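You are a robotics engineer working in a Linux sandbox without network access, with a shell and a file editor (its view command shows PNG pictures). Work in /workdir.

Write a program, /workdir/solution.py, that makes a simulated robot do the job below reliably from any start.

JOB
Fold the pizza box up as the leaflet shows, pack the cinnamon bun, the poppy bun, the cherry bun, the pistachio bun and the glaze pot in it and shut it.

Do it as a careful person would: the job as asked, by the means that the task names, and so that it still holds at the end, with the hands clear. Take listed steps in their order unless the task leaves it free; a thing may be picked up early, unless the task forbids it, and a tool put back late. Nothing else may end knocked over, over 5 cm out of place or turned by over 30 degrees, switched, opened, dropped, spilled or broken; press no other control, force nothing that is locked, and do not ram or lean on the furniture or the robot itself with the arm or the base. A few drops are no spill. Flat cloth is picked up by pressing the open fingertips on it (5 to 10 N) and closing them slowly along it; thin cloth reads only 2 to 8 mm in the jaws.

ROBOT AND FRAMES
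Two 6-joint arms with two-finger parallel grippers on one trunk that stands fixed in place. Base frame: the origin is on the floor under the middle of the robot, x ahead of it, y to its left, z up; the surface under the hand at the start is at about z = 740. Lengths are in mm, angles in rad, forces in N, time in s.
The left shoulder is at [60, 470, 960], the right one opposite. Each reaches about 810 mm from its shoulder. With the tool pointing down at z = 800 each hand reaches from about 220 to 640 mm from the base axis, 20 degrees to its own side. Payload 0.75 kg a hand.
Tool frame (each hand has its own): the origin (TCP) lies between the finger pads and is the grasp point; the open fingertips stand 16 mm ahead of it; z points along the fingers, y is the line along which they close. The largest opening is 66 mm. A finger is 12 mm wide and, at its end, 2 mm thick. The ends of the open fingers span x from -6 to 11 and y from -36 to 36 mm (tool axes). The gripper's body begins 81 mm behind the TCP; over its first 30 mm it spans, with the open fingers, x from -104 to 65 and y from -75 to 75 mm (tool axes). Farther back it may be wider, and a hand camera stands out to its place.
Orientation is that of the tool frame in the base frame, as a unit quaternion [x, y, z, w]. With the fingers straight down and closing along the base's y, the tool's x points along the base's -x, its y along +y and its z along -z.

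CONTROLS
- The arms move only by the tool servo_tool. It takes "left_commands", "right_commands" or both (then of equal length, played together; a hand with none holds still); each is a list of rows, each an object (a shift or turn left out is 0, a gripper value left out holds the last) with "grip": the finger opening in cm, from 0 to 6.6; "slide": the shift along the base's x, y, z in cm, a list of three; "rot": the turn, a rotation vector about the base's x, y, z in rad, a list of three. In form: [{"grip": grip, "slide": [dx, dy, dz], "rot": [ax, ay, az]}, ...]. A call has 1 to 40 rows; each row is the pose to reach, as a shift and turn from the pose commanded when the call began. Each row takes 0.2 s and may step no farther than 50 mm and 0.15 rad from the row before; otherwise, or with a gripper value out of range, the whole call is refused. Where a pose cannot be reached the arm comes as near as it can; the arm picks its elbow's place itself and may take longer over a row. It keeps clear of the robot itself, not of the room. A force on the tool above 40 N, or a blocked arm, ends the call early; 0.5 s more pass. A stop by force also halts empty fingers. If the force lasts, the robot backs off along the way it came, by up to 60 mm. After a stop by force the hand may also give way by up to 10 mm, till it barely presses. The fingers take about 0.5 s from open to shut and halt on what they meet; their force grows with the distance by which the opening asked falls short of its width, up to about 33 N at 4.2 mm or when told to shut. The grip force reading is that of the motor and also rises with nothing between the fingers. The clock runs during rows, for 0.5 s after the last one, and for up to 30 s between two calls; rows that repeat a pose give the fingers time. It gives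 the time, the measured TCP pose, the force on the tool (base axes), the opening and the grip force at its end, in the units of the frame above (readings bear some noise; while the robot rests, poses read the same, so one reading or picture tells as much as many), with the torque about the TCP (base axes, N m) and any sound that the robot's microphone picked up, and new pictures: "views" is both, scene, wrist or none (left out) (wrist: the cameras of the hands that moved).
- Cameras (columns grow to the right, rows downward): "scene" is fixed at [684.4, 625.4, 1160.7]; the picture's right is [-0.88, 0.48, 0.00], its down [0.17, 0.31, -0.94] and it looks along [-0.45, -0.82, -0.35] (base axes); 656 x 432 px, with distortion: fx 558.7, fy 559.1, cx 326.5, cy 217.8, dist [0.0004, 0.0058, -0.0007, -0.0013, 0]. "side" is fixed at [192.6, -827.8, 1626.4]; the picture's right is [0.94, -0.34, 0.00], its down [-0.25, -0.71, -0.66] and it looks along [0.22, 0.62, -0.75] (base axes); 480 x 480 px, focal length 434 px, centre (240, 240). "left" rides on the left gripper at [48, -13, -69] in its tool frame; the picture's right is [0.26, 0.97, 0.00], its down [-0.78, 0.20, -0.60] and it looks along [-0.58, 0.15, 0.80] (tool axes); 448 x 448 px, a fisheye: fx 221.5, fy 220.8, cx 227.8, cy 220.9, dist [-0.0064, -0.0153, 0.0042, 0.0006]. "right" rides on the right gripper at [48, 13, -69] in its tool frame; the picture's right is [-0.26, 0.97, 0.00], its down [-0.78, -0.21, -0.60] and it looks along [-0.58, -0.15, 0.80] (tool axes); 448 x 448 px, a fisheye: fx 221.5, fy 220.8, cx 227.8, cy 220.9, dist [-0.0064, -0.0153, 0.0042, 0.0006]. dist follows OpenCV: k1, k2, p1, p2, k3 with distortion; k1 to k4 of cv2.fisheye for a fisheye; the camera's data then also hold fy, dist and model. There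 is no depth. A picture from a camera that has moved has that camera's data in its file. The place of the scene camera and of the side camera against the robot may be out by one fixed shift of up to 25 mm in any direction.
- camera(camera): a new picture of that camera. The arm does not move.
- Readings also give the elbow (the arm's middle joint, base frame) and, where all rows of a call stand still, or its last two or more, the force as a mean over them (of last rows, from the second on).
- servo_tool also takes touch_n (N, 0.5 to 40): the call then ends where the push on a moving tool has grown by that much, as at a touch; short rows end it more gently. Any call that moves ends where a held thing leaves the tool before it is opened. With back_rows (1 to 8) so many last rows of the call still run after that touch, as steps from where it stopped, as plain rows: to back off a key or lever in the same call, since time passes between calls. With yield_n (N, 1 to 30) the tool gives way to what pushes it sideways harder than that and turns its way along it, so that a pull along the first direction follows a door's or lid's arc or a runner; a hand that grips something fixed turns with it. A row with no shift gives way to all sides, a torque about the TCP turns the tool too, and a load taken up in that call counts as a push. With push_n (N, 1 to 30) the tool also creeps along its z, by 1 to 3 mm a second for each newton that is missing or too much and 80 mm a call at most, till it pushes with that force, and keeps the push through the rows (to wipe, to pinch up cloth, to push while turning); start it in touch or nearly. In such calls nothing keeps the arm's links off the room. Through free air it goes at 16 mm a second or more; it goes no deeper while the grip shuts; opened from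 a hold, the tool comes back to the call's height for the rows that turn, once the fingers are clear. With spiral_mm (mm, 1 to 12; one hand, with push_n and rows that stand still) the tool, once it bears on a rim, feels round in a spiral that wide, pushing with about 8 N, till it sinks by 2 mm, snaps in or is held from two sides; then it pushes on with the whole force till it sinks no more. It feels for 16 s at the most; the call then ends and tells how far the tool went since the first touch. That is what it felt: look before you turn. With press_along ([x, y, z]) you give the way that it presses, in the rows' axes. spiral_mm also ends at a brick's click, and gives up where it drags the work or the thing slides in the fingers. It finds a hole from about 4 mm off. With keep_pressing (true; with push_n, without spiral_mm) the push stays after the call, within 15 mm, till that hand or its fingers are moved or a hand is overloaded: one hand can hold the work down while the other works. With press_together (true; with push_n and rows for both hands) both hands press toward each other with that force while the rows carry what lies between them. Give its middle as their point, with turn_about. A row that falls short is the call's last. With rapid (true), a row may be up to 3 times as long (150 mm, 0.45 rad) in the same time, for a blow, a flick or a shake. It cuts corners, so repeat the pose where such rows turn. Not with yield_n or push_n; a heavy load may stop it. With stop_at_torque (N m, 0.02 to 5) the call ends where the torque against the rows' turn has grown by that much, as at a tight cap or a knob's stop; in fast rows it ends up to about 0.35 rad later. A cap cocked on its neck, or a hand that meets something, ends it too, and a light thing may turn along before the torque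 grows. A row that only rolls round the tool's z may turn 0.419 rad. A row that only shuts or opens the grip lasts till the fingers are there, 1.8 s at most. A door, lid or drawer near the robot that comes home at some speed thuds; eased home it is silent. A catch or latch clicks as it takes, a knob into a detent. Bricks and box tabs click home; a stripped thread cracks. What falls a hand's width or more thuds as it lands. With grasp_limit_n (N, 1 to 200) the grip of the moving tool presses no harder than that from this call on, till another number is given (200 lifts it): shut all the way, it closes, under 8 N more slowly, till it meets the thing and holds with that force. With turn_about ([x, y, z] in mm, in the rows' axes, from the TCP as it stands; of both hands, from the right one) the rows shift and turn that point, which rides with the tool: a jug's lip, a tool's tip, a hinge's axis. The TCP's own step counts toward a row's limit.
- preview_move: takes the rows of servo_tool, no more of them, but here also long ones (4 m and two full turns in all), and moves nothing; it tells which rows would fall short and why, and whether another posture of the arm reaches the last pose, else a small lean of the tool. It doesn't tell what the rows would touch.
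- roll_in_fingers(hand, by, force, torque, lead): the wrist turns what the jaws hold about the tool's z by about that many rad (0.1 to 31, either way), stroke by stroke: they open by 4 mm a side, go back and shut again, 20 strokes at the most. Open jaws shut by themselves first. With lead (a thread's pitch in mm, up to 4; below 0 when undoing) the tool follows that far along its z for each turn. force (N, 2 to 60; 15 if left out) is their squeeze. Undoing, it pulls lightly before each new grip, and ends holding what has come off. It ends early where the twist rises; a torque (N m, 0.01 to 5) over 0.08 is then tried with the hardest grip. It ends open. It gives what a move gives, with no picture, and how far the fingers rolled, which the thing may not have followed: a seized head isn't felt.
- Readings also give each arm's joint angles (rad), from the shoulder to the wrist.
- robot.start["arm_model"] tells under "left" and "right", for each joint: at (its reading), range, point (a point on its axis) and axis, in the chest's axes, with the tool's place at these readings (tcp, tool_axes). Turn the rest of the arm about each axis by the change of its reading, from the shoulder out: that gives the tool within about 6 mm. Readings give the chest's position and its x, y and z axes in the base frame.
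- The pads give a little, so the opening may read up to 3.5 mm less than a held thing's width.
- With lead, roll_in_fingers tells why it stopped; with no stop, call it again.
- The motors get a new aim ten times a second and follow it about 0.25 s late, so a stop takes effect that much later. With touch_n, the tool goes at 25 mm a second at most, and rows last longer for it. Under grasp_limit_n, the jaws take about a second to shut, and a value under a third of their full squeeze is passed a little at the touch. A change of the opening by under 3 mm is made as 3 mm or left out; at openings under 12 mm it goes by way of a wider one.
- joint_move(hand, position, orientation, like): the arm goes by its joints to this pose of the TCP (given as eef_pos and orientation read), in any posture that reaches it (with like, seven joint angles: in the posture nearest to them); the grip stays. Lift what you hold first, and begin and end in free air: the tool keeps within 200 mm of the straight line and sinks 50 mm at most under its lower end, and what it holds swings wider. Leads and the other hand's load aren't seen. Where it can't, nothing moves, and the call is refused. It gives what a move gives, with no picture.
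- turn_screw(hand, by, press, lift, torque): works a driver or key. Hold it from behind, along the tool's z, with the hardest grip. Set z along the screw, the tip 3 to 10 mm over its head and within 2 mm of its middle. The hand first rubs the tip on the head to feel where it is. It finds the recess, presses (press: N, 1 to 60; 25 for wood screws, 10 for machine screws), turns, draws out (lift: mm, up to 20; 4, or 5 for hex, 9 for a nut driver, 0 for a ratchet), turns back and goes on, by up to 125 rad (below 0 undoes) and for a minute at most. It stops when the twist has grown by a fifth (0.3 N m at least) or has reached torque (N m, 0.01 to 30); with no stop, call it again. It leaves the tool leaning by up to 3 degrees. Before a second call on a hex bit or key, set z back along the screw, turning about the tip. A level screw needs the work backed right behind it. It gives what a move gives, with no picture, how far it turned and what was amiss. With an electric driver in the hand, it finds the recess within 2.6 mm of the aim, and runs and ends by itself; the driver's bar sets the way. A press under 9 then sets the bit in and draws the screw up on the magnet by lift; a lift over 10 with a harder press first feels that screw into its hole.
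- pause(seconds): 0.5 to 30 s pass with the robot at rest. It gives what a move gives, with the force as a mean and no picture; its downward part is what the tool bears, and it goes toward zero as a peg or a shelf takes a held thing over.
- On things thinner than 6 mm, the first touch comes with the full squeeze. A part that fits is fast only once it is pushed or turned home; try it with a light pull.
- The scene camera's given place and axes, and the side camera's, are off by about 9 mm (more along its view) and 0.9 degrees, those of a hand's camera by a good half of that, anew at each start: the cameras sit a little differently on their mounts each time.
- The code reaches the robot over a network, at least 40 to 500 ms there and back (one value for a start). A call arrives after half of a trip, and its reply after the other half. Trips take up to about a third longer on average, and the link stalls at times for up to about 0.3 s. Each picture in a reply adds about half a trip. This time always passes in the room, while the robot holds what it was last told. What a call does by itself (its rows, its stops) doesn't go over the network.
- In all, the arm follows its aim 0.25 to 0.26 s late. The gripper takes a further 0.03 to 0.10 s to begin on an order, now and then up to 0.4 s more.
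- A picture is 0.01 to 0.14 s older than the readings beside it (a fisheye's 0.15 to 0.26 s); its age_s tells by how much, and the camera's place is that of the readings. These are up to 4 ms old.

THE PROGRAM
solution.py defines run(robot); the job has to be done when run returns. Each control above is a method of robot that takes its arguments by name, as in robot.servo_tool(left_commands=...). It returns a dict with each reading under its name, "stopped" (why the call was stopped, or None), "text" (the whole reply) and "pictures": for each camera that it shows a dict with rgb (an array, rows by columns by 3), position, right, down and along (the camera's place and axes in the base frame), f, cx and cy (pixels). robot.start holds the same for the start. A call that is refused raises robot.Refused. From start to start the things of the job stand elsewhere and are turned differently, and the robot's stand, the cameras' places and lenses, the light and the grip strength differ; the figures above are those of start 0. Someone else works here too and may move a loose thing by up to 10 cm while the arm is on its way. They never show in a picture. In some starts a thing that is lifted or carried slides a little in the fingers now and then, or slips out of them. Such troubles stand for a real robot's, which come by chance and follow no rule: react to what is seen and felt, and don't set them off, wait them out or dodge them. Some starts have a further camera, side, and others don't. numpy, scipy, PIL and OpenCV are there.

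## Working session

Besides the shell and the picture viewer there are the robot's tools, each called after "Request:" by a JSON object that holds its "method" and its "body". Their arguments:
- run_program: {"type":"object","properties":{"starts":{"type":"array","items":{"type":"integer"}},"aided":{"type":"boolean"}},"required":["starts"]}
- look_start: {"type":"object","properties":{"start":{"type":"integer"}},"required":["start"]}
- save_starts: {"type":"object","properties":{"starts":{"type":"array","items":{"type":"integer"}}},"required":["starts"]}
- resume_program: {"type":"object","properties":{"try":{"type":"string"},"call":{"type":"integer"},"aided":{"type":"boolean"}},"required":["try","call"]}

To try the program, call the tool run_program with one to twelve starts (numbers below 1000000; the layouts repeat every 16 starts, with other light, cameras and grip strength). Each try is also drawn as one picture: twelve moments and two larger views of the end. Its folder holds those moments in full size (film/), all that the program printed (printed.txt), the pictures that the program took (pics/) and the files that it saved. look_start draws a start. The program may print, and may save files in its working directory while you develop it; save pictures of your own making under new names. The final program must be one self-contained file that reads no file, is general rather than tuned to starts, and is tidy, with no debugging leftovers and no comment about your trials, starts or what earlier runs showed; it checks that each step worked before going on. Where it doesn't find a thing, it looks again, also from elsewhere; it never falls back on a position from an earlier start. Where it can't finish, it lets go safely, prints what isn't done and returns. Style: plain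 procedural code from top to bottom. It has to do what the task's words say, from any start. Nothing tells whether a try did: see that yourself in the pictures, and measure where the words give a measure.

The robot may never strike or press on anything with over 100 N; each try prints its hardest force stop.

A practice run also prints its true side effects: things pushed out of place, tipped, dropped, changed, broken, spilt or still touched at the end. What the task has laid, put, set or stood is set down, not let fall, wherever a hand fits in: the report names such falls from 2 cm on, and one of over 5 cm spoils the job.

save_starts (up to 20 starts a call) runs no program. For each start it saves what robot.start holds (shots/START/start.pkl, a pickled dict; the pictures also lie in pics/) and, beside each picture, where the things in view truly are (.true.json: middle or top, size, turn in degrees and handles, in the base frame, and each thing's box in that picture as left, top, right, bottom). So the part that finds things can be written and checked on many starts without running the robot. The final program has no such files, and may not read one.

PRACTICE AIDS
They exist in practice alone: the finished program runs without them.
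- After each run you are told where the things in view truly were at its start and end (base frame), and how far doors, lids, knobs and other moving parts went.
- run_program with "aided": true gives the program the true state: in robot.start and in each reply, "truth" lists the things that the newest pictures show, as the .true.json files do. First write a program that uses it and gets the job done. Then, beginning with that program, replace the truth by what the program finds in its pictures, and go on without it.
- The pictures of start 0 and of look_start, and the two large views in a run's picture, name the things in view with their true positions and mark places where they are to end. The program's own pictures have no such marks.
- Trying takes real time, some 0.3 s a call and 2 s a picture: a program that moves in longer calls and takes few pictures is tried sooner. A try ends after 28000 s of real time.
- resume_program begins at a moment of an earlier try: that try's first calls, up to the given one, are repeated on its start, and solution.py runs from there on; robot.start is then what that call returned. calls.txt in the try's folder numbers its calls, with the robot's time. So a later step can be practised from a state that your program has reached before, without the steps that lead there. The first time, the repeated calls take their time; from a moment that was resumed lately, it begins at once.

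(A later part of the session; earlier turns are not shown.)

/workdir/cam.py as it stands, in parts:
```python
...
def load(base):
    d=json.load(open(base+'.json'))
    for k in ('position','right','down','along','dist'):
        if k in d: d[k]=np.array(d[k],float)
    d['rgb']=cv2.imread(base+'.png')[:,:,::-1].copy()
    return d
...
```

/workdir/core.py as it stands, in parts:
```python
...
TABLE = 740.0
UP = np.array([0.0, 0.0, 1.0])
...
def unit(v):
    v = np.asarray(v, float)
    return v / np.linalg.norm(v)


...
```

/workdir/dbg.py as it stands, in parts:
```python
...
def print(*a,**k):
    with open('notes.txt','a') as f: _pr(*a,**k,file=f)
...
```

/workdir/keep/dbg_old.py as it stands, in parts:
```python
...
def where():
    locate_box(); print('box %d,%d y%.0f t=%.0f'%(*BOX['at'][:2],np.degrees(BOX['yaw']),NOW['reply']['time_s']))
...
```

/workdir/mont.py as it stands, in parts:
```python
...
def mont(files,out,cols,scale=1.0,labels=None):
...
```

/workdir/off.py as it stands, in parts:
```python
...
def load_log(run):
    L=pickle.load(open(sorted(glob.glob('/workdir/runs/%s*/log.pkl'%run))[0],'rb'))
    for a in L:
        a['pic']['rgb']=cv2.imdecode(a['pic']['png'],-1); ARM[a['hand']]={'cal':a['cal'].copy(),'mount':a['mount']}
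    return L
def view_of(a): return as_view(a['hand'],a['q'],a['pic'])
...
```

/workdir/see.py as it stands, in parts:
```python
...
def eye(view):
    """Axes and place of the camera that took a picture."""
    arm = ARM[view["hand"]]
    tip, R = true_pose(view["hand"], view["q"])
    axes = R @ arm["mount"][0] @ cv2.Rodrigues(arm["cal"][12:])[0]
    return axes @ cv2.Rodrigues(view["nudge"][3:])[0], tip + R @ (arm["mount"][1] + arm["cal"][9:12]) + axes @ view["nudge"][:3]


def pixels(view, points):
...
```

```bash
cd /workdir; cat pack.py; cat dbg.py; cat off.py; cat res.py; cat nt.sh mk.sh
```

```text
THINGS = []
BUN, POT = 27.5, 21.5
SLOTS = [(39.0 * sx, 1 + 39.0 * sy) for sy in (1, -1) for sx in (-1, 1)] + [(0.0, 1.0)]


def hand_points(width):
    """Points all over the outside of a hand, in tool axes from its fingertips."""
    fingers = [(x, s * (width / 2 + y), -d) for d in range(0, 81, 5) for s in (1, -1)
               for x in np.linspace(-1.5 - 0.49 * d, 8.5 + 0.2 * d, 3) for y in (0, 2 + 0.364 * d)]
    rail = [(x, y, -89) for x in (-20, 20) for y in range(-77, 78, 7)]
    camera = [(x, y, -84) for x in range(40, 65, 6) for y in (-30, 0, 30)]
    back = [(x, y, -110) for x in range(-106, -40, 6) for y in (-25, 25)]
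    return np.array(fingers + rail + camera + back, float)


def clearance(points, things):
    """How far points keep from the box's walls, its lid's flaps and round things."""
    x, y, z = ((points - BOX["at"]) @ rot_z(BOX["yaw"])).T
    walls = np.maximum(np.abs(np.maximum(np.abs(x) - 91.5, np.abs(y - 1) - 92)) - 2, z - 56)
    front = np.max([np.abs(x) - 93, np.abs(y + 93) - 5, z - 57], axis=0)
    lid = np.max([np.abs(x) - 90, 156 - y, y - 336, z - 47], axis=0)
    others = []
    for thing in things:
        aside, up = np.linalg.norm(points[:, :2] - thing["foot"][:2], axis=1) - thing["radius"], points[:, 2] - thing["foot"][2] - 29
        others.append(np.max([aside, up, 0.7 * (aside + up + 7 * (thing["radius"] == BUN))], axis=0))
    return np.min([walls, front, lid] + others)


def round_grasp(foot, radius, heading, lean):
    """The pose in which the pads meet a round thing a little over its middle."""
    R = tool_axes(-UP, (np.cos(heading), np.sin(heading), 0)) @ rot_y(lean)
    return foot + (16 if radius == BUN else 20) * UP + R @ [-3.5, 0, 8], R


def rate_grasps(thing, foot, width):
    """For each hand and lean, how well the best heading suits a thing that stands there, and that heading."""
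    body, rated = hand_points(width), {}
    others = [other for other in THINGS if other is not thing]
    for lean in (0.0, -0.15, 0.15, -0.3, 0.3, -0.42, 0.42):
        headings = BOX["yaw"] + np.radians(np.arange(0, 360, 15))
        poses = [round_grasp(foot, thing["radius"], heading, lean) for heading in headings]
        room = [min(clearance(tip + body @ R.T, others) + 2, 8) / 80 for tip, R in poses]
        for hand in ARM:
            rates = [min(free, leeway(hand, [(tip, R), (tip + 75 * UP, R)])) for free, (tip, R) in zip(room, poses)]
            rates = [rate - 0.003 * abs(joints_for(hand, *pose)[5]) if rate > -1 else rate for rate, pose in zip(rates, poses)]
            rated[hand, lean] = max(zip(rates, headings))
    return rated


def best_carry(pick, place):
    """The rating, hand, lean and two headings of the best way from one rated place to another."""
    return max((min(pick[key][0], place[key][0]) - 0.02 * abs(key[1]),) + key + (pick[key][1], place[key][1]) for key in pick)


def next_carry(thing, goal, spots):
    """Where to set a thing down next and how: at its goal, or else at a spot from which the other hand can take it there."""
    pick, place = rate_grasps(thing, thing["foot"], OPEN), rate_grasps(thing, goal, 2 * thing["radius"] + 5)
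    ways = [(best_carry(pick, place)[0] + 0.02, tuple(goal), best_carry(pick, place))]
    for spot in spots if ways[0][0] < 0.04 else []:
        if all(other is thing or np.linalg.norm(other["foot"][:2] - spot[:2]) > other["radius"] + thing["radius"] + 12 for other in THINGS):
            there = rate_grasps(thing, spot, OPEN)
            ways.append((min(best_carry(pick, there)[0], best_carry(there, place)[0]), tuple(spot), best_carry(pick, there)))
    return max(ways)


def carry(thing, foot, hand, lean, pick_heading, place_heading):
    arm, radius = ARM[hand], thing["radius"]
    tip, R = round_grasp(thing["foot"], radius, pick_heading, lean)
    travel(hand, tip + 50 * UP, R, OPEN, TABLE + 90)
    settle(hand)
    move(hand, tip, speed=60)
    follow({hand: [step(tip, R, 46 if radius == BUN else 0)] * 9}, grasp_limit_n=200 if radius == BUN else 8)
    note("w%.1f g%.1f" % (arm["width"], NOW["reply"][hand + "_gripper_force"]))
    lifted = tip + (TABLE + 66 - thing["foot"][2]) * UP
    goal, R_goal = round_grasp(foot, radius, place_heading, lean)
    over = np.r_[goal[:2], lifted[2]]
    ok = follow({hand: line((tip, R), (lifted, R), 70) + line((lifted, R), (over, R_goal), 110)}, carrying=True)
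    settle(hand)
    note("w%.1f" % arm["width"])
    move(hand, goal + 8 * UP, speed=60)
    move(hand, goal - 0.5 * UP, speed=20, hold=1)
    follow({hand: [step(*arm["aim"], min(2 * radius + 6, OPEN))] * 4})
    move(hand, over, speed=90)


def lid_point(back, lid, s, d):
    """The point s mm along the lid and d mm off its inner face, at these angles of the back wall and the lid."""
    total = back + lid
    return on_box(0, 96.5 + 53.2 * np.cos(back) + s * np.cos(total) - d * np.sin(total),
                  1.5 + 53.2 * np.sin(back) + s * np.sin(total) + d * np.cos(total))


def hold_front():
    arm = ARM["left"]
    hold = flap_hold("front wall", [(0, -3, 100, 0), (0, -3, 36, 0)], "left")[0]
    travel("left", *flap_step(hold, 0, -3.4, 75, 0)[:2], 30, TABLE + 110)
    settle("left")
    follow({"left": line(arm["aim"], flap_step(hold, 0, -3.4, 37, 0), 60) + [flap_step(hold, 0, -3.4, 37, 0, 0)] * 5
            + [flap_step(hold, 0, -3.4, 37, 0, 0, 5)] * 2}, grasp_limit_n=200)
    return hold


def lift_lid():
    """Takes a wing lightly between the fingers, so that it can turn there, and swings lid and back wall up."""
    def plan(side):
        inward, path = ANGLE["right wing" if side > 0 else "left wing"] - np.pi / 2, []
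        for back in np.radians(np.arange(0, 73, 4)):
            tilt = 0.28 * back
            across = box_way(side * np.cos(inward), -np.sin(inward) * np.sin(back), np.sin(inward) * np.cos(back))
            along = box_way(0, np.sin(tilt), -np.cos(tilt))
            R = tool_axes(along - across * (along @ across), across)
            R = R if R[:, 0] @ box_way(0, 1) > 0 else R @ rot_z(np.pi)
            path.append(step(lid_point(back, 0, 115, 32) + box_way(side * (87 - 32 * np.sin(inward)), 0) + R @ [-3.5, 0, 8], R, 0))
        return leeway("right", path), path
    path = max((plan(side) for side in (1, -1)), key=lambda rated: rated[0])[1]
    come_down(path[0], 30, 35)
    follow({"right": path[:1] * 7 + path}, grasp_limit_n=8)
    note('lift', 'lid')
    wait(5)
    follow({"right": path[::-1][:10]})
    move("right", ARM["right"]["aim"][0], grip=25, hold=3)
    move("right", ARM["right"]["aim"][0] + 75 * UP)
    note('let go', 'lid')


def lid_push(total, gap=0.0, press=0.0):
    """The closed fingers stand against the outside of the lid; back wall and lid make that angle together.
    While the lid is steep they push low on it, or the box would tip."""
    degrees = np.degrees(total)
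    tilt = np.radians(np.interp(degrees, (30, 100, 180), (45, 38, 15)))
    R = tool_axes(box_way(0, -np.sin(tilt), -np.cos(tilt)), box_way(1, 0))
    R = R if R[:, 0] @ box_way(0, -1) > 0 else R @ rot_z(np.pi)
    back, way = min(total, np.pi / 2), max(total, np.pi / 2 - tilt + 0.19)
    inset = np.interp(degrees, (85, 112, 150, 180), (20, 85, 85, 60))
    point = lid_point(back, total - back, 183.7, -1.5 - gap) - inset * box_way(0, np.cos(way), np.sin(way))
    corner = np.interp(total + tilt, np.radians((170, 190)), (8.5, -1.5))
    return step(point - corner * R[:, 0], R, 0, -press * UP)


def shut_lid(hold):
    def shoehorn(u, out=0.0):
        width = 11 + 5.5 * u
        return flap_step(hold, -0.55 * u, 1.8 + 0.52 * out, 44 - 3 * u + 0.85 * out, -width / 2, width)
    start = ANGLE["back wall"] + ANGLE["lid"]
    tip, R = lid_push(start, 10)[:2]
    behind = tip + box_way(0, 45, 0)
    travel("right", behind, R, 0, behind[2] + 90)
    move("right", tip, speed=60)
    note('under', 'lid')
    follow({"right": [lid_push(t) for t in np.linspace(start, np.radians(118), 34)]})
    note('118', 'lid')
    follow({"left": [flap_step(hold, 0, -3.4, 37, 0)] * 2 + [flap_step(hold, 0, -3.4, 37, 0, 11)] * 3 + [shoehorn(u) for u in np.linspace(0, 1, 8)] + [shoehorn(1)] * 2})
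    note('horn', 'lid')
    for a, b in ((118, 135), (135, 145), (145, 155), (155, 163), (163, 172)):
        follow({"right": [lid_push(t) for t in np.radians(np.linspace(a, b, 7)[1:])]})
        note(str(b), 'lid')
    follow({"right": [lid_push(np.radians(172), press=5)] * 3})
    note('172', 'lid')
    follow({"left": [shoehorn(1, out) for out in (0.1, 5, 10, 20, 35, 50)]})
    note('out', 'lid')
    follow({"right": [lid_push(t, press=5) for t in np.radians(np.linspace(172, 180, 6))]})
    note('180', 'lid')
    follow({"right": [lid_push(np.pi, press=10)] * 3})
    note('press', 'lid')
    wait(6)
    move("right", ARM["right"]["aim"][0] + 30 * UP, speed=30)
    note('off', 'lid')
    move("right", ARM["right"]["aim"][0] + 150 * UP, speed=80); wait(20)
    note('off', 'lid')

import pickle, traceback, base64, zlib, time
np.set_printoptions(precision=1,suppress=True,linewidth=200)
_pr=print
def print(*a,**k):
    with open('notes.txt','a') as f: _pr(*a,**k,file=f)
TR={};LOG=[];DB={'calls':0,'gauge':(0j,1+0j),'fresh':[],'heard':[],'tag':None,'fix':True,'cp':{}}
def alias(n):
    n=n[10:]
    return 'flap' if 'flap' in n else n.replace('lid wing','wing')
def short(n): return ''.join(w[0] for w in n.split())
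class Spy:
    def __init__(s,r): s.r=r; s.start=r.start; s.Refused=r.Refused; s.got(r.start)
    def got(s,o):
        if 'truth' in o:
            DB['fresh']=[t['name'] for t in o['truth']]
            for t in o['truth']: TR[t['name']]={**t,'call':DB['calls']}
        DB['heard']+=[l[7:] for l in o.get('text','').split('\n') if l.startswith('heard')]
    def __getattr__(s,name):
        def call(**k):
            DB['calls']+=1; o=getattr(s.r,name)(**k); s.got(o)
            if name!='camera': DB['moved']=DB['calls']
            if name=='camera' and k['camera'] in ARM:
                hand=k['camera']; p=o['pictures'][hand]
                LOG.append(dict(hand=hand,q=ARM[hand]['q'].copy(),cal=ARM[hand]['cal'].copy(),mount=ARM[hand]['mount'],tag=DB['tag'],truth=dict(TR),fresh=DB['fresh'],call=DB['calls'],gauge=DB['gauge'],
                    box=(BOX['at'].copy(),BOX['yaw']),angle=dict(ANGLE),t=NOW['reply']['time_s'],pic={**{k:v for k,v in p.items() if k!='rgb'},'png':cv2.imencode('.png',p['rgb'])[1]}))
            return o
        return call
def dump(): pickle.dump(LOG,open('log.pkl','wb')); pickle.dump(DB['cp'],open('cp.pkl','wb'))
def true_angles(): return {alias(k):t['now'] for k,t in TR.items() if 'now' in t}
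def mine(p): return DB['gauge'][0]+DB['gauge'][1]*complex(*p[:2])
def true_box(since):
    A=true_angles(); loc={'pizza box':0,'pizza box right side':91.5,'pizza box left side':-91.5,'pizza box front wall':-96.5j,'pizza box back wall':96.5j}
    if abs(A.get('back wall',0))<3 and abs(A.get('lid',0))<3: loc.update({'pizza box lid':149.7j,'pizza box lid flap':333.2j,'pizza box right lid wing':87+241.5j,'pizza box left lid wing':-87+241.5j})
    P=[(v,mine(TR[k].get('pivot',TR[k]['centre']))) for k,v in loc.items() if k in TR and TR[k]['call']>=since]
    if len(P)<2: return None
    a,b=np.array(P).T; r=((b-b.mean())*np.conj(a-a.mean())).sum(); r/=abs(r); c=b.mean()-r*a.mean()
    return np.array([c.real,c.imag,TABLE]),np.angle(r)%(2*np.pi)
def tangle(name):
    A=true_angles()
    return A.get(name,0)+(0.88*A.get('inner wall',0) if name=='wall top' and ANGLE['inner wall']<.1 else 0)
def note(tag,what=None):
    A=true_angles(); a=''
    if isinstance(what,tuple) and what[0]=='look': DB['tag']=what[1]; DB['since']=DB['calls']+1; return
    if what=='heard': a=str(DB['heard']); DB['heard']=[]
    elif not TR or what is None: pass
    elif what=='roll': a='%.0f/%.0f/%.0f'%tuple(A.get(k,0) for k in ('front wall','wall top','inner wall'))
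    elif what=='lid': a=':'+'/'.join('%.0f'%A.get(k,-99) for k in ('back wall','lid','flap','right wing','left wing'))
    elif isinstance(what,tuple):
        s='right' if what[0]>0 else 'left'; a='%.0f/%.0f'%(A.get('%s %s ear'%(s,'front' if what[1]<0 else 'back'),0),A.get(s+' side',0))
    elif what=='wall top': a='=%.0f/%.0f'%(A.get('wall top',0),A.get('inner wall',0))
    else: a='=%.0f'%tangle(what)
    print(tag+a,end=' ')
_track=track
def track(views,ranges,*a,**k):
    ok=_track(views,ranges,*a,**k); LOG[-1].update(ranges=ranges,nviews=len(views),since=DB.get('since',0))
    print('\n|'+' '.join('%s %.0f'%(short(n),np.degrees(ANGLE[n]))+('(%.0f)'%tangle(n) if TR else '') for n in ranges),'f%.0f/%d'%(100*NOW['fit'][0],NOW['fit'][1]),end=' ')
    tb=true_box(DB.get('since',0)) if TR else None
    if tb:
        c=on_box(*np.mean(PANELS[DB['tag']][1],0)) if DB['tag'] in PANELS else BOX['at']
        e=c-tb[0]-rot_z(tb[1]-BOX['yaw'])@(c-BOX['at']); print('e%.1f,%.1f,%.1f'%(e[0],e[1],np.degrees(BOX['yaw']-tb[1])),end=' ')
        if DB['fix'] and np.linalg.norm(e)>6: BOX['at'],BOX['yaw']=tb; print('FIXBOX',end=' '); ok=True
    if TR and DB['fix']:
        for n in PANELS:
            key=[k for k in TR if alias(k)==n and TR[k]['call']>=DB.get('since',0)]
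            if key and n!='inner wall' and n in ranges and abs(np.degrees(ANGLE[n])-tangle(n))>(6 if n in ranges else 12): print('FIX %s %.0f>%.0f'%(short(n),np.degrees(ANGLE[n]),tangle(n)),end=' '); ANGLE[n]=np.radians(tangle(n))
    return ok
_calibrate=calibrate
def calibrate(hand,*a):
    DB['tag']='cal'; since=DB['calls']; vs=_calibrate(hand,*a); c=ARM[hand]['cal']
    print('\ncal',np.degrees(c[:6]),c[6:12],np.degrees(c[12:]),np.abs([v['nudge'] for v in vs]).max(0)*[1,1,1,57,57,57],end=' ')
    if TR and hand=='right':
        DB['gauge']=(0j,1+0j); at,yaw=true_box(since); r=np.exp(1j*(BOX['yaw']-yaw)); DB['gauge']=(complex(*BOX['at'][:2])-r*complex(*at[:2]),r)
        print('gauge',BOX['at'][:2]-at[:2],'%.1f'%np.degrees(BOX['yaw']-yaw),end=' ')
    return vs
def checkpoint(tag):
    follow({'right':[step(*ARM['right']['aim'])]})
    DB['cp'][tag]=DB['calls'],zlib.compress(pickle.dumps((ARM,BOX,ANGLE,{k:np.float16(v) for k,v in CHART.items()},DB['gauge'],THINGS)))
    print('\nCP %s call %d t=%.0f box %d,%d y%.0f'%(tag,DB['calls'],NOW['reply']['time_s'],*BOX['at'][:2],np.degrees(BOX['yaw'])),end=' ')
def restore(robot,blob):
    NOW['robot']=robot; NOW['reply']=robot.start; NOW['usual fit']=.48; NOW['clicks']=0; draw_blank(); a,b,c,d,DB['gauge'],THINGS[:]=pickle.loads(zlib.decompress(base64.b64decode(blob)))
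    ARM.update({h:{'unsure':False,**v} for h,v in a.items()}); BOX.update(b); ANGLE.update(c); CHART.update({k:np.float32(v) for k,v in d.items()})
def er(h,tag=''):
    p,R=true_pose(h); f=lambda v:','.join('%.0f'%x for x in v); print(tag,h[0],'e',f(p-ARM[h]['aim'][0]),'F',f(NOW['reply'][h+'_force']),'w',ARM[h]['width'],end=' |')
def guarded(robot,f):
    try: f(Spy(robot))
    except Stuck as e: print('\nSTUCK',e)
    except Exception: print(traceback.format_exc()[-700:])
    dump()
def diag(name,tag=''):
    p,R=true_pose('right'); (x,y),(dx,dy)=FLAPS[name][:2]; out=box_way(dx,dy); c=on_box(x,y); w=ARM['right']['width']
    f=sorted([p+R@[3.5-5*np.tanh(12*R[2,0]),s*w/2,0] for s in (1,-1)],key=lambda v:v@out); F=np.array(NOW['reply']['right_force'])
    print('\n%s tl%.0f in %.1f,%.1f out %.1f,%.1f w%.1f g%.0f F%.0f,%.0f a%.1f'%(tag,1000*tilt_at(name),(f[0]-c)@out,f[0][2]-TABLE,(f[1]-c)@out,f[1][2]-TABLE,w,NOW['reply']['right_gripper_force'],F@out,F[2],tangle(name)),end=' ')
# offline helpers
import sys,pickle,time,glob,json; sys.path.insert(0,"/workdir")
exec(open('/workdir/core.py').read()); exec(open('/workdir/see.py').read()); exec(open('/workdir/look.py').read())
from mont import mont
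np.set_printoptions(precision=1,suppress=True,linewidth=200)
def debug(*a,**k): print(*a,**k)
draw_blank()
def mount_of(h,pos,quat,pic):
    R=Rotation.from_quat(quat).as_matrix(); u,s,v=np.linalg.svd(np.column_stack([pic['right'],pic['down'],pic['along']]))
    return R.T@u@v, R.T@(np.array(pic['position'])-pos)-TIP*UP
def overlay(view,scale=2,names=None):
    im=cv2.resize(view['lens']['rgb'][:,:,::-1],None,fx=scale,fy=scale,interpolation=cv2.INTER_CUBIC).copy()
    fr=cv2.resize(view['free'],None,fx=scale,fy=scale); im[fr<.5]=im[fr<.5]//2+np.array([60,0,0],np.uint8)
    idx,face,at,n,bare=visible_marks(view); r=agreement([view])
    for a,b,k in zip(at,bare,r):
        cv2.circle(im,tuple(np.round(((a+.5)*scale-.5)*8).astype(int)),10,((0,255,0) if b else (255,255,0)) if k>.4 else ((0,0,255) if b else (255,0,255)),-1,cv2.LINE_AA,3)
    return im
def load_log(run):
    L=pickle.load(open(sorted(glob.glob('/workdir/runs/%s*/log.pkl'%run))[0],'rb'))
    for a in L:
        a['pic']['rgb']=cv2.imdecode(a['pic']['png'],-1); ARM[a['hand']]={'cal':a['cal'].copy(),'mount':a['mount']}
    return L
def view_of(a): return as_view(a['hand'],a['q'],a['pic'])
def alias(n):
    n=n[10:]
    return 'flap' if 'flap' in n else n.replace('lid wing','wing')
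def true_box(T,fresh=None):
    b=T['pizza box']; c=complex(*b['centre'][:2]); r=np.exp(1j*np.radians(b['yaw']))*9000
    for k,v in {'right side':91.5,'left side':-91.5,'front wall':-96.5j,'back wall':96.5j}.items():
        if 'pizza box '+k in T and (fresh is None or 'pizza box '+k in fresh): r+=(complex(*T['pizza box '+k]['pivot'][:2])-c)*np.conj(v)
    return np.array([c.real,c.imag,TABLE]),np.angle(r)%(2*np.pi)
def chart_im():
    im=np.dstack([np.clip(CHART['inside']*2+60*(CHART['inside']>0),0,255),np.clip(CHART['clear']*2,0,255)*(CHART['inside']>0),255*(CHART['clear']<0)]).astype(np.uint8).copy()
    for p in mark_points(np.arange(len(BLANK['panel'])),np.zeros(len(BLANK['panel']))): cv2.circle(im,tuple(((p-GROUND[0,0])[:2]/4).astype(int)),0,(0,0,0))
    return im
# res.py run tag : prints call number, writes tmp/blob.py
import sys,glob,pickle,base64
cp=pickle.load(open(sorted(glob.glob('runs/%s*/cp.pkl'%sys.argv[1]))[0],'rb'))
print({k:v[0] for k,v in cp.items()})
open('tmp/blob.py','w').write('BLOB=%r\n'%base64.b64encode(cp[sys.argv[2]][1]).decode())
#!/bin/bash
# nt.sh dir [grep pattern] : compact notes
cat $1/notes.txt | tr -d '\n' | sed 's/CP /\nCP /g; s/ e-\?[0-3]\.[0-9],-\?[0-3]\.[0-9],-\?[0-1]\.[0-9]//g; s/the force on the tool passed its limit at//g; s/(the readings are from after the stop); the comman[a-z]*//g' | grep -E "${2:-.}"
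#!/bin/bash
cd /workdir; cat core.py see.py look.py fold.py pack.py dbg.py tmp/blob.py $1 > solution.py; python3 -m pyflakes solution.py 2>/dev/null | head; python3 -c "import ast;ast.parse(open('solution.py').read())"
```

```bash
cd /workdir; cat mont.py; cat tmp/t9.py; python3 - <<'E'
import pickle,numpy as np
T=pickle.load(open('tmp/truth16.pkl','rb'))
for s in sorted(T):
    t=T[s]
    if s==0: print(type(t), list(t.keys()) if isinstance(t,dict) else t)
    print(s,' '.join('%s(%d,%d)'%(k[:7],v['centre'][0],v['centre'][1]) for k,v in t.items() if not k.startswith('pizza box ')))
E
```

```text
import sys,cv2,numpy as np
def mont(files,out,cols,scale=1.0,labels=None):
    ims=[cv2.imread(f) if isinstance(f,str) else f for f in files]
    h=max(i.shape[0] for i in ims); w=max(i.shape[1] for i in ims)
    rows=(len(ims)+cols-1)//cols
    M=np.zeros((rows*h,cols*w,3),np.uint8)
    for k,i in enumerate(ims):
        M[k//cols*h:k//cols*h+i.shape[0],k%cols*w:k%cols*w+i.shape[1]]=i
        if labels: cv2.putText(M,str(labels[k]),(k%cols*w+4,k//cols*h+18),0,0.6,(0,255,255),2)
    if scale!=1: M=cv2.resize(M,None,fx=scale,fy=scale,interpolation=cv2.INTER_AREA if scale<1 else cv2.INTER_CUBIC)
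    cv2.imwrite(out,M)
exec(open('/workdir/off.py').read())
ims=[]
for run in ('065_start16','065_start17','065_start38'):
    L=load_log(run); B=[a for a in L if a['tag'] in ('board','thing')]
    ims.append(np.hstack([a['pic']['rgb'][:,:,::-1] for a in (B[0],B[1],B[2],B[-1])]))
cv2.imwrite('tmp/a.png',np.vstack(ims))
<class 'dict'> ['pizza box', 'cinnamon bun', 'pizza box inside', 'poppy bun', 'cherry bun', 'pistachio bun', 'glaze pot', 'pizza box right front ear', 'pizza box right side', 'pizza box front wall', 'pizza box wall top', 'pizza box inner wall', 'dark serving board', 'pizza box right back ear', 'pizza box back wall', 'pizza box left front ear']
0 pizza b(431,-176) cinnamo(328,72) poppy b(294,155) cherry (412,106) pistach(377,189) glaze p(495,140) dark se(394,148)
1 pizza b(346,-193) cinnamo(338,108) poppy b(342,198) cherry (428,104) pistach(432,194) glaze p(518,101) dark se(430,149)
2 pizza b(433,-201) cinnamo(394,164) poppy b(398,254) cherry (484,160) pistach(488,249) glaze p(573,156) dark se(486,205)
3 pizza b(392,-210) cinnamo(327,106) poppy b(328,196) cherry (418,105) pistach(418,195) glaze p(507,105) dark se(418,150)
4 pizza b(489,-118) cinnamo(387,153) poppy b(383,243) cherry (477,157) pistach(472,247) glaze p(567,161) dark se(474,202)
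5 pizza b(448,-108) cinnamo(429,176) poppy b(411,264) cherry (517,193) pistach(499,281) glaze p(605,212) dark se(508,238)
6 pizza b(490,-259) cinnamo(427,35) poppy b(398,120) cherry (512,63) pistach(483,148) glaze p(597,92) dark se(498,106)
7 pizza b(422,-260) cinnamo(379,77) poppy b(376,167) cherry (470,81) pistach(465,170) glaze p(559,85) dark se(467,126)
8 pizza b(349,-216) cinnamo(318,96) poppy b(318,186) cherry (408,97) pistach(407,186) glaze p(498,97)
9 pizza b(433,-163) cinnamo(403,127) poppy b(416,216) cherry (492,115) pistach(504,203) glaze p(581,102) dark se(498,159)
10 pizza b(478,-324) cinnamo(355,35) poppy b(362,125) cherry (445,28) pistach(451,118) glaze p(535,22) dark se(448,73)
11 pizza b(360,-155) cinnamo(324,124) poppy b(312,213) cherry (414,137) pistach(400,225) glaze p(502,150) dark se(407,181) dark tr(675,440)
12 pizza b(432,-182) cinnamo(420,111) poppy b(392,196) cherry (506,139) pistach(477,224) glaze p(591,168) dark se(491,182)
13 pizza b(379,-114) cinnamo(333,192) poppy b(327,281) cherry (423,197) pistach(416,287) glaze p(512,203) dark se(420,242) dark tr(675,490)
14 pizza b(329,-258) cinnamo(327,14) poppy b(319,103) cherry (417,21) pistach(409,110) glaze p(506,28)
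15 pizza b(439,-218) cinnamo(348,98) poppy b(345,188) cherry (439,102) pistach(435,191) glaze p(528,106) dark se(436,147)
```

View /workdir/start0/pics/000_side.png

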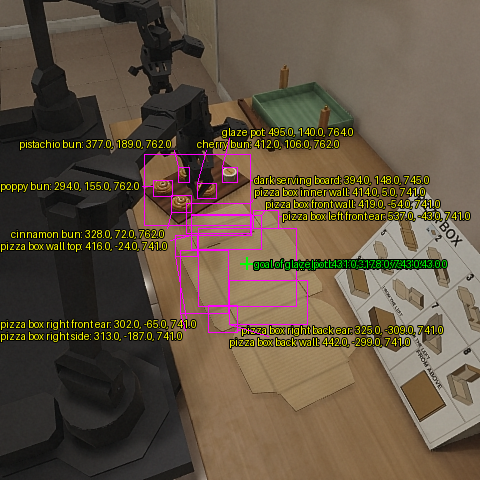

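```bash
cd /workdir; cat > tmp/t9.py <<'E'
exec(open('/workdir/off.py').read())
ims=[]
for run in ('065_start16','065_start17','065_start18','065_start20','065_start26','065_start38'):
    L=load_log(run); B=[a for a in L if a['tag'] in ('board','thing')]
    print(run,len(B),[a['tag'][0] for a in B])
    ims.append(B[1]['pic']['rgb'][:,:,::-1])
mont(ims,'tmp/a.png',3)
E
python3 tmp/t9.py
```

```text
065_start16 7 ['b', 'b', 't', 't', 't', 't', 't']
065_start17 7 ['b', 'b', 't', 't', 't', 't', 't']
065_start18 7 ['b', 'b', 't', 't', 't', 't', 't']
065_start20 7 ['b', 'b', 't', 't', 't', 't', 't']
065_start26 7 ['b', 'b', 't', 't', 't', 't', 't']
065_start38 7 ['b', 'b', 't', 't', 't', 't', 't']
```

View /workdir/tmp/a.png

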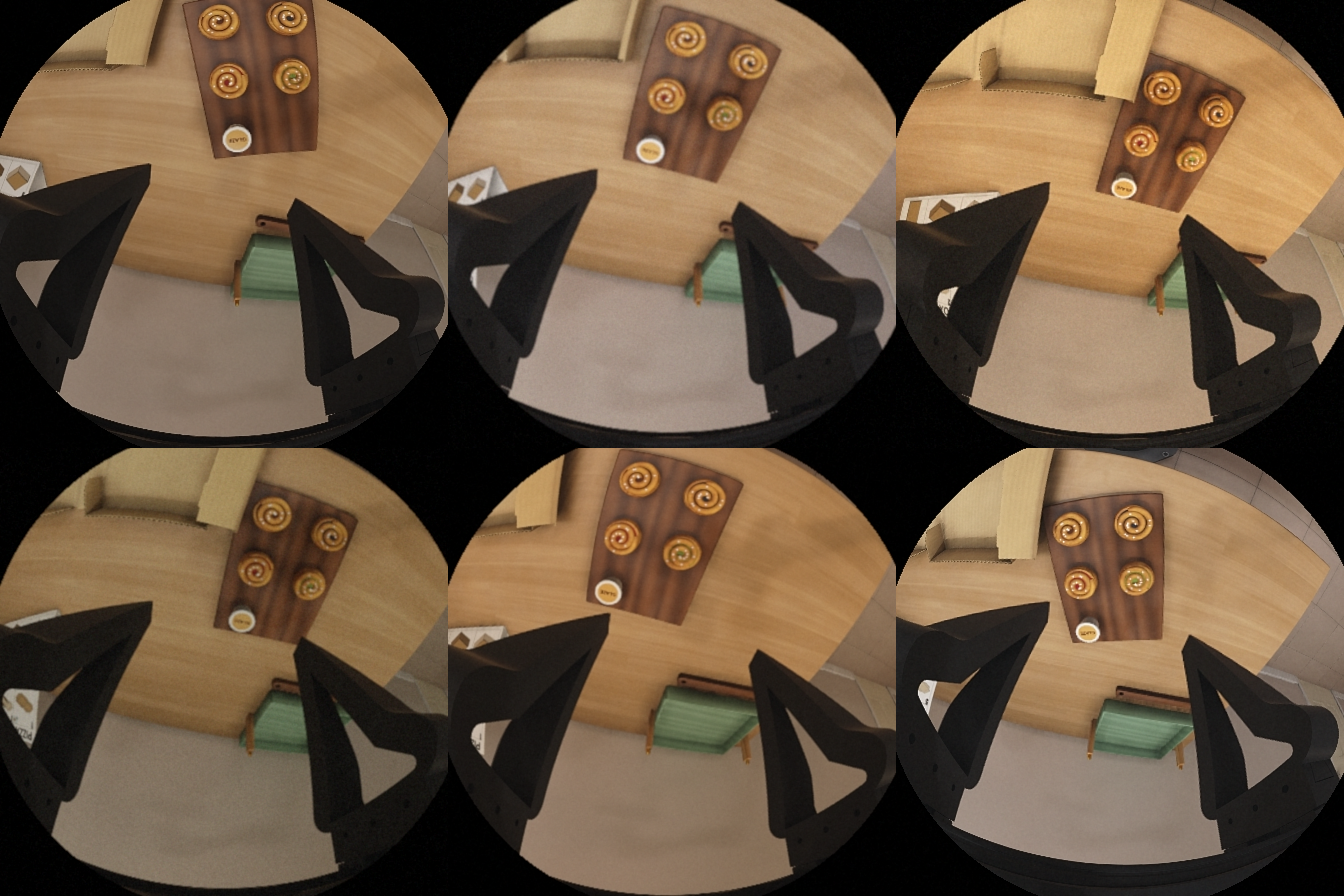

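```bash
cd /workdir; cat > tmp/t10.py <<'E'
exec(open('/workdir/off.py').read())
def mine(a,p): 
    c=a['gauge'][0]+a['gauge'][1]*complex(*p[:2]); return np.array([c.real,c.imag,p[2]])
rows=[]
for run in ('065_start16','065_start17','065_start18','065_start20','065_start26','065_start38'):
    L=load_log(run); B=[a for a in L if a['tag']=='thing']; T=B[-1]['truth']
    row=[]
    for n in ('cinnamon bun','poppy bun','cherry bun','pistachio bun','glaze pot'):
        c=mine(B[0],T[n]['centre']); c[2]=TABLE+10+(29 if 'pot' in n else 20)
        a=min(B,key=lambda a:np.linalg.norm(eye(view_of(a))[1][:2]-c[:2])); v=view_of(a)
        g=np.stack(np.meshgrid(np.arange(-45,45,.4),np.arange(45,-45,-.4),[0]),-1)[:,:,0]+c
        im=cv2.remap(a['pic']['rgb'][:,:,::-1],np.float32(pixels(v,g)),None,cv2.INTER_CUBIC).copy()
        cv2.circle(im,(112,112),1,(255,0,0),-1)
        row.append(im)
    print({k:T['cherry bun'][k] for k in T['cherry bun']},T['glaze pot'])
    rows.append(np.hstack(row))
cv2.imwrite('tmp/a.png',np.vstack(rows))
E
python3 tmp/t10.py | cut -c1-400
```

```text
{'name': 'cherry bun', 'centre': [412.0, 106.0, 762.0], 'corners': [[390.0, 89.0, 761.0], [426.0, 83.0, 759.0], [434.0, 121.0, 759.0], [395.0, 127.0, 761.0]], 'top_z': 779.0, 'call': 530} {'name': 'glaze pot', 'centre': [495.0, 140.0, 764.0], 'size': [43.0, 43.0, 29.0], 'yaw': -68.0, 'tilt': 0, 'foot_top_z': [750.0, 779.0], 'call': 530}
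{'name': 'cherry bun', 'centre': [428.0, 104.0, 762.0], 'corners': [[402.0, 110.0, 759.0], [422.0, 78.0, 759.0], [454.0, 98.0, 759.0], [434.0, 130.0, 759.0]], 'top_z': 779.0, 'call': 726} {'name': 'glaze pot', 'centre': [518.0, 100.0, 764.0], 'size': [43.0, 43.0, 29.0], 'yaw': -92.0, 'tilt': 0, 'foot_top_z': [750.0, 779.0], 'call': 726}
{'name': 'cherry bun', 'centre': [484.0, 160.0, 762.0], 'corners': [[457.0, 166.0, 759.0], [477.0, 133.0, 759.0], [510.0, 153.0, 759.0], [490.0, 186.0, 759.0]], 'top_z': 779.0, 'call': 776} {'name': 'glaze pot', 'centre': [574.0, 156.0, 764.0], 'size': [43.0, 43.0, 29.0], 'yaw': -93.0, 'tilt': 0, 'foot_top_z': [750.0, 779.0], 'call': 776}
{'name': 'cherry bun', 'centre': [477.0, 157.0, 762.0], 'corners': [[450.0, 151.0, 759.0], [483.0, 131.0, 759.0], [503.0, 163.0, 759.0], [470.0, 183.0, 759.0]], 'top_z': 779.0, 'call': 965} {'name': 'glaze pot', 'centre': [567.0, 161.0, 764.0], 'size': [43.0, 43.0, 29.0], 'yaw': -87.0, 'tilt': 0, 'foot_top_z': [750.0, 779.0], 'call': 965}
{'name': 'cherry bun', 'centre': [445.0, 28.0, 762.0], 'corners': [[418.0, 25.0, 759.0], [448.0, 2.0, 759.0], [472.0, 32.0, 759.0], [442.0, 55.0, 759.0]], 'top_z': 779.0, 'call': 513} {'name': 'glaze pot', 'centre': [535.0, 22.0, 764.0], 'size': [43.0, 43.0, 29.0], 'yaw': -94.0, 'tilt': 0, 'foot_top_z': [750.0, 779.0], 'call': 513}
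{'name': 'cherry bun', 'centre': [512.0, 63.0, 762.0], 'corners': [[485.0, 59.0, 759.0], [516.0, 36.0, 759.0], [539.0, 67.0, 759.0], [508.0, 90.0, 759.0]], 'top_z': 779.0, 'call': 768} {'name': 'glaze pot', 'centre': [597.0, 92.0, 764.0], 'size': [43.0, 43.0, 29.0], 'yaw': -71.0, 'tilt': 0, 'foot_top_z': [750.0, 779.0], 'call': 768}
```

View /workdir/tmp/a.png

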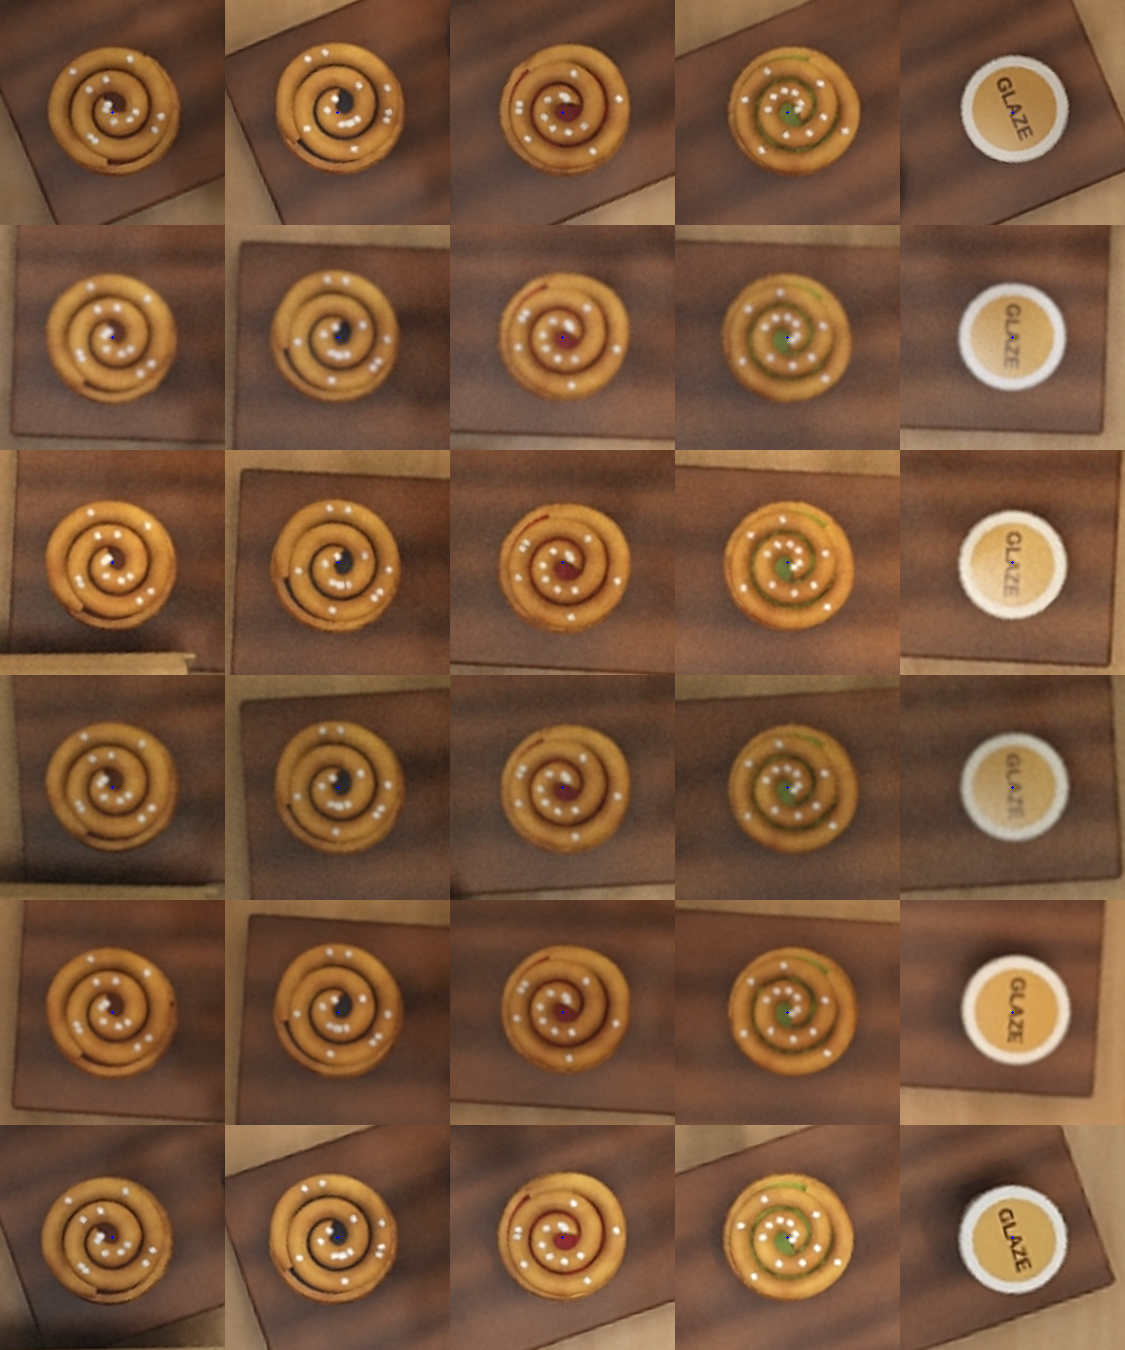

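```bash
cd /workdir; cat > rnd.py <<'E'


BUN, POT = 27.0, 21.5
SPOKES = np.array([(np.cos(a), np.sin(a), 0) for a in np.arange(32) * np.pi / 16])


def round_rates(view, feet, radius, slack):
    """How well a picture shows a bun, or the pot, standing at each of these places, from -1 to 1. A bun is yellower than
    all around it; the pot's lid is a white ring round a yellow label."""
    green, blue = view["logs"][..., 1], np.where(view["free"] > 0, view["logs"][..., 2], np.nan)

    def ring(image, height, size):
        at = pixels(view, feet[:, None] + height * UP + np.asarray(size)[..., None] * SPOKES)
        return cv2.remap(np.float32(image), np.float32(at), None, cv2.INTER_LINEAR, borderValue=np.nan)

    def rate(contrast):
        return np.nansum(np.tanh(contrast), axis=1) / np.maximum(np.isfinite(contrast).sum(1), 18)
    if radius == POT:
        return np.minimum(rate((ring(green - blue, 29, 14.5 - slack / 2) - ring(green - blue, 29, 19.0)) / 0.25),
                          rate((ring(blue, 29, 19.0) - ring(blue, 29, 22.5 + slack)) / 0.4))
    sight = feet + 12 * UP - eye(view)[1]
    outline = np.hypot(BUN, 15 * (sight / sight[:, 2:]) @ SPOKES.T)
    return rate((ring(green - blue, 12, outline - slack) - ring(green - blue, 12, outline + slack)) / 0.25)


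def spot_round(views, radius, centre, span, heights, most=1):
    """The likeliest places of such a thing within span of a point, standing at one of these heights, each with its rating."""
    def grid(middle, reach, stride, levels):
        steps = np.arange(-reach, reach + 1e-6, stride)
        return np.stack(np.meshgrid(middle[0] + steps, middle[1] + steps, levels), -1).reshape(-1, 3)

    def rates(feet, slack):
        return np.mean([round_rates(view, feet, radius, slack) for view in views], 0)
    feet, found = grid(centre, span, 3, [np.mean(heights)]), []
    rough = rates(feet, 4.5)
    for _ in range(most):
        near = grid(feet[rough.argmax()], 5, 0.5, heights)
        rough[np.linalg.norm(feet - feet[rough.argmax()], axis=1) < 1.5 * radius] = -1
        fine = rates(near, 2.5)
        weights = np.exp((fine - fine.max()) / 0.02) * (near[:, 2] == near[fine.argmax(), 2])
        found.append((fine.max(), weights @ near / weights.sum()))
    return found
E
cat > tmp/t11.py <<'E'
exec(open('/workdir/off.py').read()); exec(open('/workdir/rnd.py').read())
def mine(a,p): 
    c=a['gauge'][0]+a['gauge'][1]*complex(*p[:2]); return np.array([c.real,c.imag,TABLE+10])
N=('cinnamon bun','poppy bun','cherry bun','pistachio bun','glaze pot')
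for run in ('065_start16','065_start17','065_start18','065_start20','065_start26','065_start38'):
    L=load_log(run); B=[a for a in L if a['tag']=='thing']; T=B[-1]['truth']; S=[view_of(a) for a in L if a['tag']=='board']
    P=np.array([mine(B[0],T[n]['centre']) for n in N]); print(run)
    for vs in (S[:1],S[1:],S):
      t=time.time(); print('  ',end='')
      for r,m in ((BUN,5),(POT,2)):
        for sc,f in spot_round(vs,r,(450,130),230,[TABLE,TABLE+10],m):
            i=np.linalg.norm(P-f,axis=1).argmin(); print('%.2f %d(%.0f,%.0f,%.0f)'%(sc,i,*(f-P[i])),end=' ')
        print('|',end=' ')
      print('%.1fs'%(time.time()-t))
    for a in B[:5:2]:
        v=view_of(a); e=eye(v)[1]; print('     ',end='')
        for i,p in enumerate(P):
            sc,f=spot_round([v],POT if i==4 else BUN,p,12,[TABLE+10])[0]; d=unit((p-e)[:2])
            print('s%.1f %.2f (%.1f,%.1f)'%(np.linalg.norm((p-e)[:2])/(e[2]-p[2]),sc,(f-p)[:2]@d,(f-p)[:2]@[-d[1],d[0]]),end='  ')
        print()
E
python3 tmp/t11.py
```

```text
065_start16
  0.78 3(1,3,-10) 0.79 0(4,3,0) 0.69 2(-0,3,0) 0.76 1(3,-0,-10) 0.20 4(20,1,-10) | 0.94 4(5,-3,-10) 0.66 0(3,7,-0) | 0.3s
  0.85 0(0,1,0) 0.74 1(3,-1,-0) 0.70 2(1,1,0) 0.69 3(2,1,-0) 0.19 4(-4,52,-10) | 0.88 4(1,1,-0) 0.28 1(-10,2,-0) | 0.3s
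  0.78 0(3,2,0) 0.73 3(3,1,-0) 0.67 2(1,2,-0) 0.71 1(2,0,-10) 0.14 4(-4,53,-10) | 0.91 4(1,1,0) 0.49 0(2,3,-10) | 0.6s
     s0.1 0.91 (2.3,-0.6)  s0.6 0.78 (0.7,-1.7)  s0.5 0.75 (2.0,1.2)  s0.8 0.61 (6.2,1.4)  s1.0 0.93 (1.3,1.4)  
     s0.5 0.87 (-1.6,-1.4)  s0.8 0.67 (0.5,-1.4)  s0.1 0.94 (1.4,-2.4)  s0.6 0.76 (1.0,-2.3)  s0.5 0.96 (1.6,1.0)  
     s1.0 0.47 (-4.8,-1.6)  s1.2 0.72 (-1.1,-2.1)  s0.5 0.83 (-1.3,-1.3)  s0.8 0.77 (-0.5,-1.6)  s0.1 0.93 (0.7,-1.8)  
065_start17
  0.71 3(-0,1,0) 0.66 0(1,0,0) 0.74 1(2,1,-0) 0.63 2(-0,2,0) 0.15 0(28,-66,-0) | 0.85 4(5,-4,-10) 0.25 2(10,4,-10) | 0.3s
  0.80 0(0,1,-0) 0.64 2(-1,1,-0) 0.61 3(0,1,0) 0.61 1(1,-3,0) 0.20 4(8,50,0) | 0.85 4(5,0,-10) 0.24 1(-10,4,-0) | 0.2s
  0.72 0(1,1,-0) 0.63 2(-0,2,-0) 0.66 3(-0,1,0) 0.61 1(2,0,-0) 0.15 4(9,50,-0) | 0.83 4(-0,1,-0) 0.22 3(12,2,-10) | 0.5s
     s0.1 0.89 (0.8,0.8)  s0.6 0.74 (-0.6,-0.1)  s0.5 0.67 (0.8,1.0)  s0.8 0.52 (5.3,-2.4)  s1.0 0.88 (-1.3,0.4)  
     s0.5 0.78 (0.0,-0.5)  s0.8 0.67 (0.3,0.4)  s0.1 0.92 (1.7,-0.9)  s0.6 0.74 (0.7,0.7)  s0.5 0.94 (-1.4,1.9)  
     s1.0 0.64 (0.3,0.0)  s1.1 0.52 (-2.4,0.9)  s0.5 0.83 (0.0,-0.1)  s0.7 0.68 (-1.9,-0.1)  s0.0 0.86 (0.6,-0.5)  
065_start18
  0.72 0(0,-1,0) 0.70 3(0,0,-0) 0.73 2(-1,-0,-0) 0.70 1(2,0,0) 0.21 4(11,42,-0) | 0.91 4(7,-6,-10) 0.40 2(3,-7,-10) | 0.3s
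  0.70 0(0,3,0) 0.62 2(1,-1,0) 0.59 1(1,-3,-0) 0.53 3(5,1,0) 0.21 0(-1,-264,0) | 0.90 4(7,-1,-10) 0.47 1(2,-2,0) | 0.3s
  0.68 0(0,1,0) 0.67 2(-1,-1,0) 0.58 3(0,1,0) 0.58 1(1,-3,-0) 0.14 2(40,-15,0) | 0.90 4(-0,-2,0) 0.40 2(-1,-5,0) | 0.5s
     s0.1 0.90 (0.1,0.8)  s0.5 0.77 (-1.0,-0.5)  s0.5 0.70 (-0.2,-0.5)  s0.8 0.63 (-0.1,0.5)  s1.0 0.93 (-0.7,-1.7)  
     s0.5 0.80 (0.2,1.0)  s0.8 0.69 (-0.6,0.5)  s0.1 0.93 (-1.0,-1.4)  s0.6 0.72 (0.6,-0.8)  s0.5 0.91 (-0.4,-1.1)  
     s0.8 0.60 (-2.3,-0.4)  s0.9 0.61 (-2.6,-1.3)  s0.5 0.82 (-0.2,0.4)  s0.6 0.68 (-1.4,-0.7)  s0.1 0.80 (-0.0,0.3)  
065_start20
  0.80 0(1,1,-0) 0.72 3(0,2,0) 0.72 2(-1,3,0) 0.75 1(2,2,0) 0.27 4(32,-6,-10) | 0.91 4(6,-2,-10) 0.33 0(-0,-24,-10) | 0.3s
  0.72 0(-0,4,0) 0.64 2(-2,1,0) 0.61 1(2,-2,-0) 0.53 3(2,3,0) 0.19 4(-13,48,-10) | 0.88 4(5,2,-10) 0.43 1(2,0,-0) | 0.3s
  0.69 0(1,2,0) 0.67 2(-2,2,0) 0.59 1(2,2,-10) 0.61 3(1,3,0) 0.19 4(26,-3,0) | 0.88 4(0,0,-0) 0.31 2(0,-2,-0) | 0.5s
     s0.1 0.91 (2.4,-0.4)  s0.6 0.76 (0.5,0.1)  s0.4 0.76 (0.1,1.3)  s0.7 0.46 (-3.2,-1.2)  s0.9 0.91 (-1.9,0.5)  
     s0.6 0.81 (0.1,-0.6)  s0.8 0.66 (0.6,-0.3)  s0.1 0.95 (-0.3,-0.9)  s0.6 0.68 (0.7,-0.7)  s0.4 0.93 (-0.7,0.2)  
     s0.9 0.65 (-1.1,-0.7)  s1.0 0.58 (-2.3,0.1)  s0.5 0.82 (-0.9,-0.6)  s0.6 0.71 (-1.9,-2.0)  s0.1 0.83 (-0.6,-0.8)  
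065_start26
  0.77 0(3,-1,-10) 0.71 1(1,1,-0) 0.69 3(1,2,0) 0.56 2(-0,3,0) 0.14 4(25,-9,-10) | 0.89 4(5,-5,-10) 0.68 0(2,8,0) | 0.2s
  0.88 0(1,2,0) 0.76 2(-1,4,-0) 0.70 3(1,3,0) 0.73 1(2,3,-0) 0.20 4(25,-5,0) | 0.93 4(5,-1,-10) 0.27 3(-0,10,-0) | 0.2s
  0.77 0(2,-0,-10) 0.69 1(1,3,-0) 0.68 3(1,2,0) 0.66 2(-0,4,0) 0.17 4(25,-6,-0) | 0.90 4(0,2,0) 0.45 0(3,2,-10) | 0.5s
     s0.1 0.89 (2.1,0.4)  s0.6 0.79 (0.0,0.7)  s0.5 0.76 (0.2,1.4)  s0.8 0.58 (5.0,-1.8)  s1.0 0.95 (-3.2,0.4)  
     s0.6 0.74 (0.8,-0.9)  s0.8 0.65 (3.0,1.3)  s0.1 0.95 (0.5,-2.3)  s0.6 0.76 (0.9,-1.3)  s0.4 0.96 (-0.6,2.2)  
     s0.7 0.69 (0.3,-0.4)  s0.7 0.67 (-1.2,-0.5)  s0.3 0.90 (-1.6,0.2)  s0.3 0.86 (0.0,-1.9)  s0.3 0.96 (0.4,1.6)  
065_start38
  0.61 0(1,-2,-0) 0.71 1(2,-1,0) 0.68 3(1,1,-0) 0.56 2(1,-1,0) 0.14 0(-61,-20,-10) | 0.46 3(-0,-2,0) 0.32 2(8,4,-10) | 0.3s
  0.83 0(0,-0,-0) 0.67 3(-0,1,0) 0.72 2(-2,1,-0) 0.66 1(1,1,0) 0.18 4(-10,46,-0) | 0.89 4(6,-0,-10) 0.38 2(5,-3,-10) | 0.2s
  0.72 0(0,0,-0) 0.65 1(1,1,0) 0.64 3(1,1,0) 0.61 2(-1,1,-0) 0.13 2(45,0,-10) | 0.44 4(6,-0,-10) 0.23 0(-7,-9,-10) | 0.5s
     s0.0 0.92 (1.0,2.5)  s0.5 0.79 (-1.0,2.1)  s0.5 0.79 (-1.8,1.3)  s0.7 0.71 (1.0,-0.5)  s1.0 0.94 (-4.3,0.9)  
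     s0.5 0.80 (0.5,0.9)  s0.7 0.60 (0.6,2.0)  s0.0 0.94 (-0.0,-1.1)  s0.5 0.80 (0.7,0.4)  s0.5 0.95 (-1.6,1.2)  
     s0.7 0.64 (-0.4,2.4)  s0.6 0.70 (-1.4,3.4)  s0.4 0.86 (1.1,1.5)  s0.3 0.90 (-0.8,2.4)  s0.3 0.97 (0.9,-0.4)  
```

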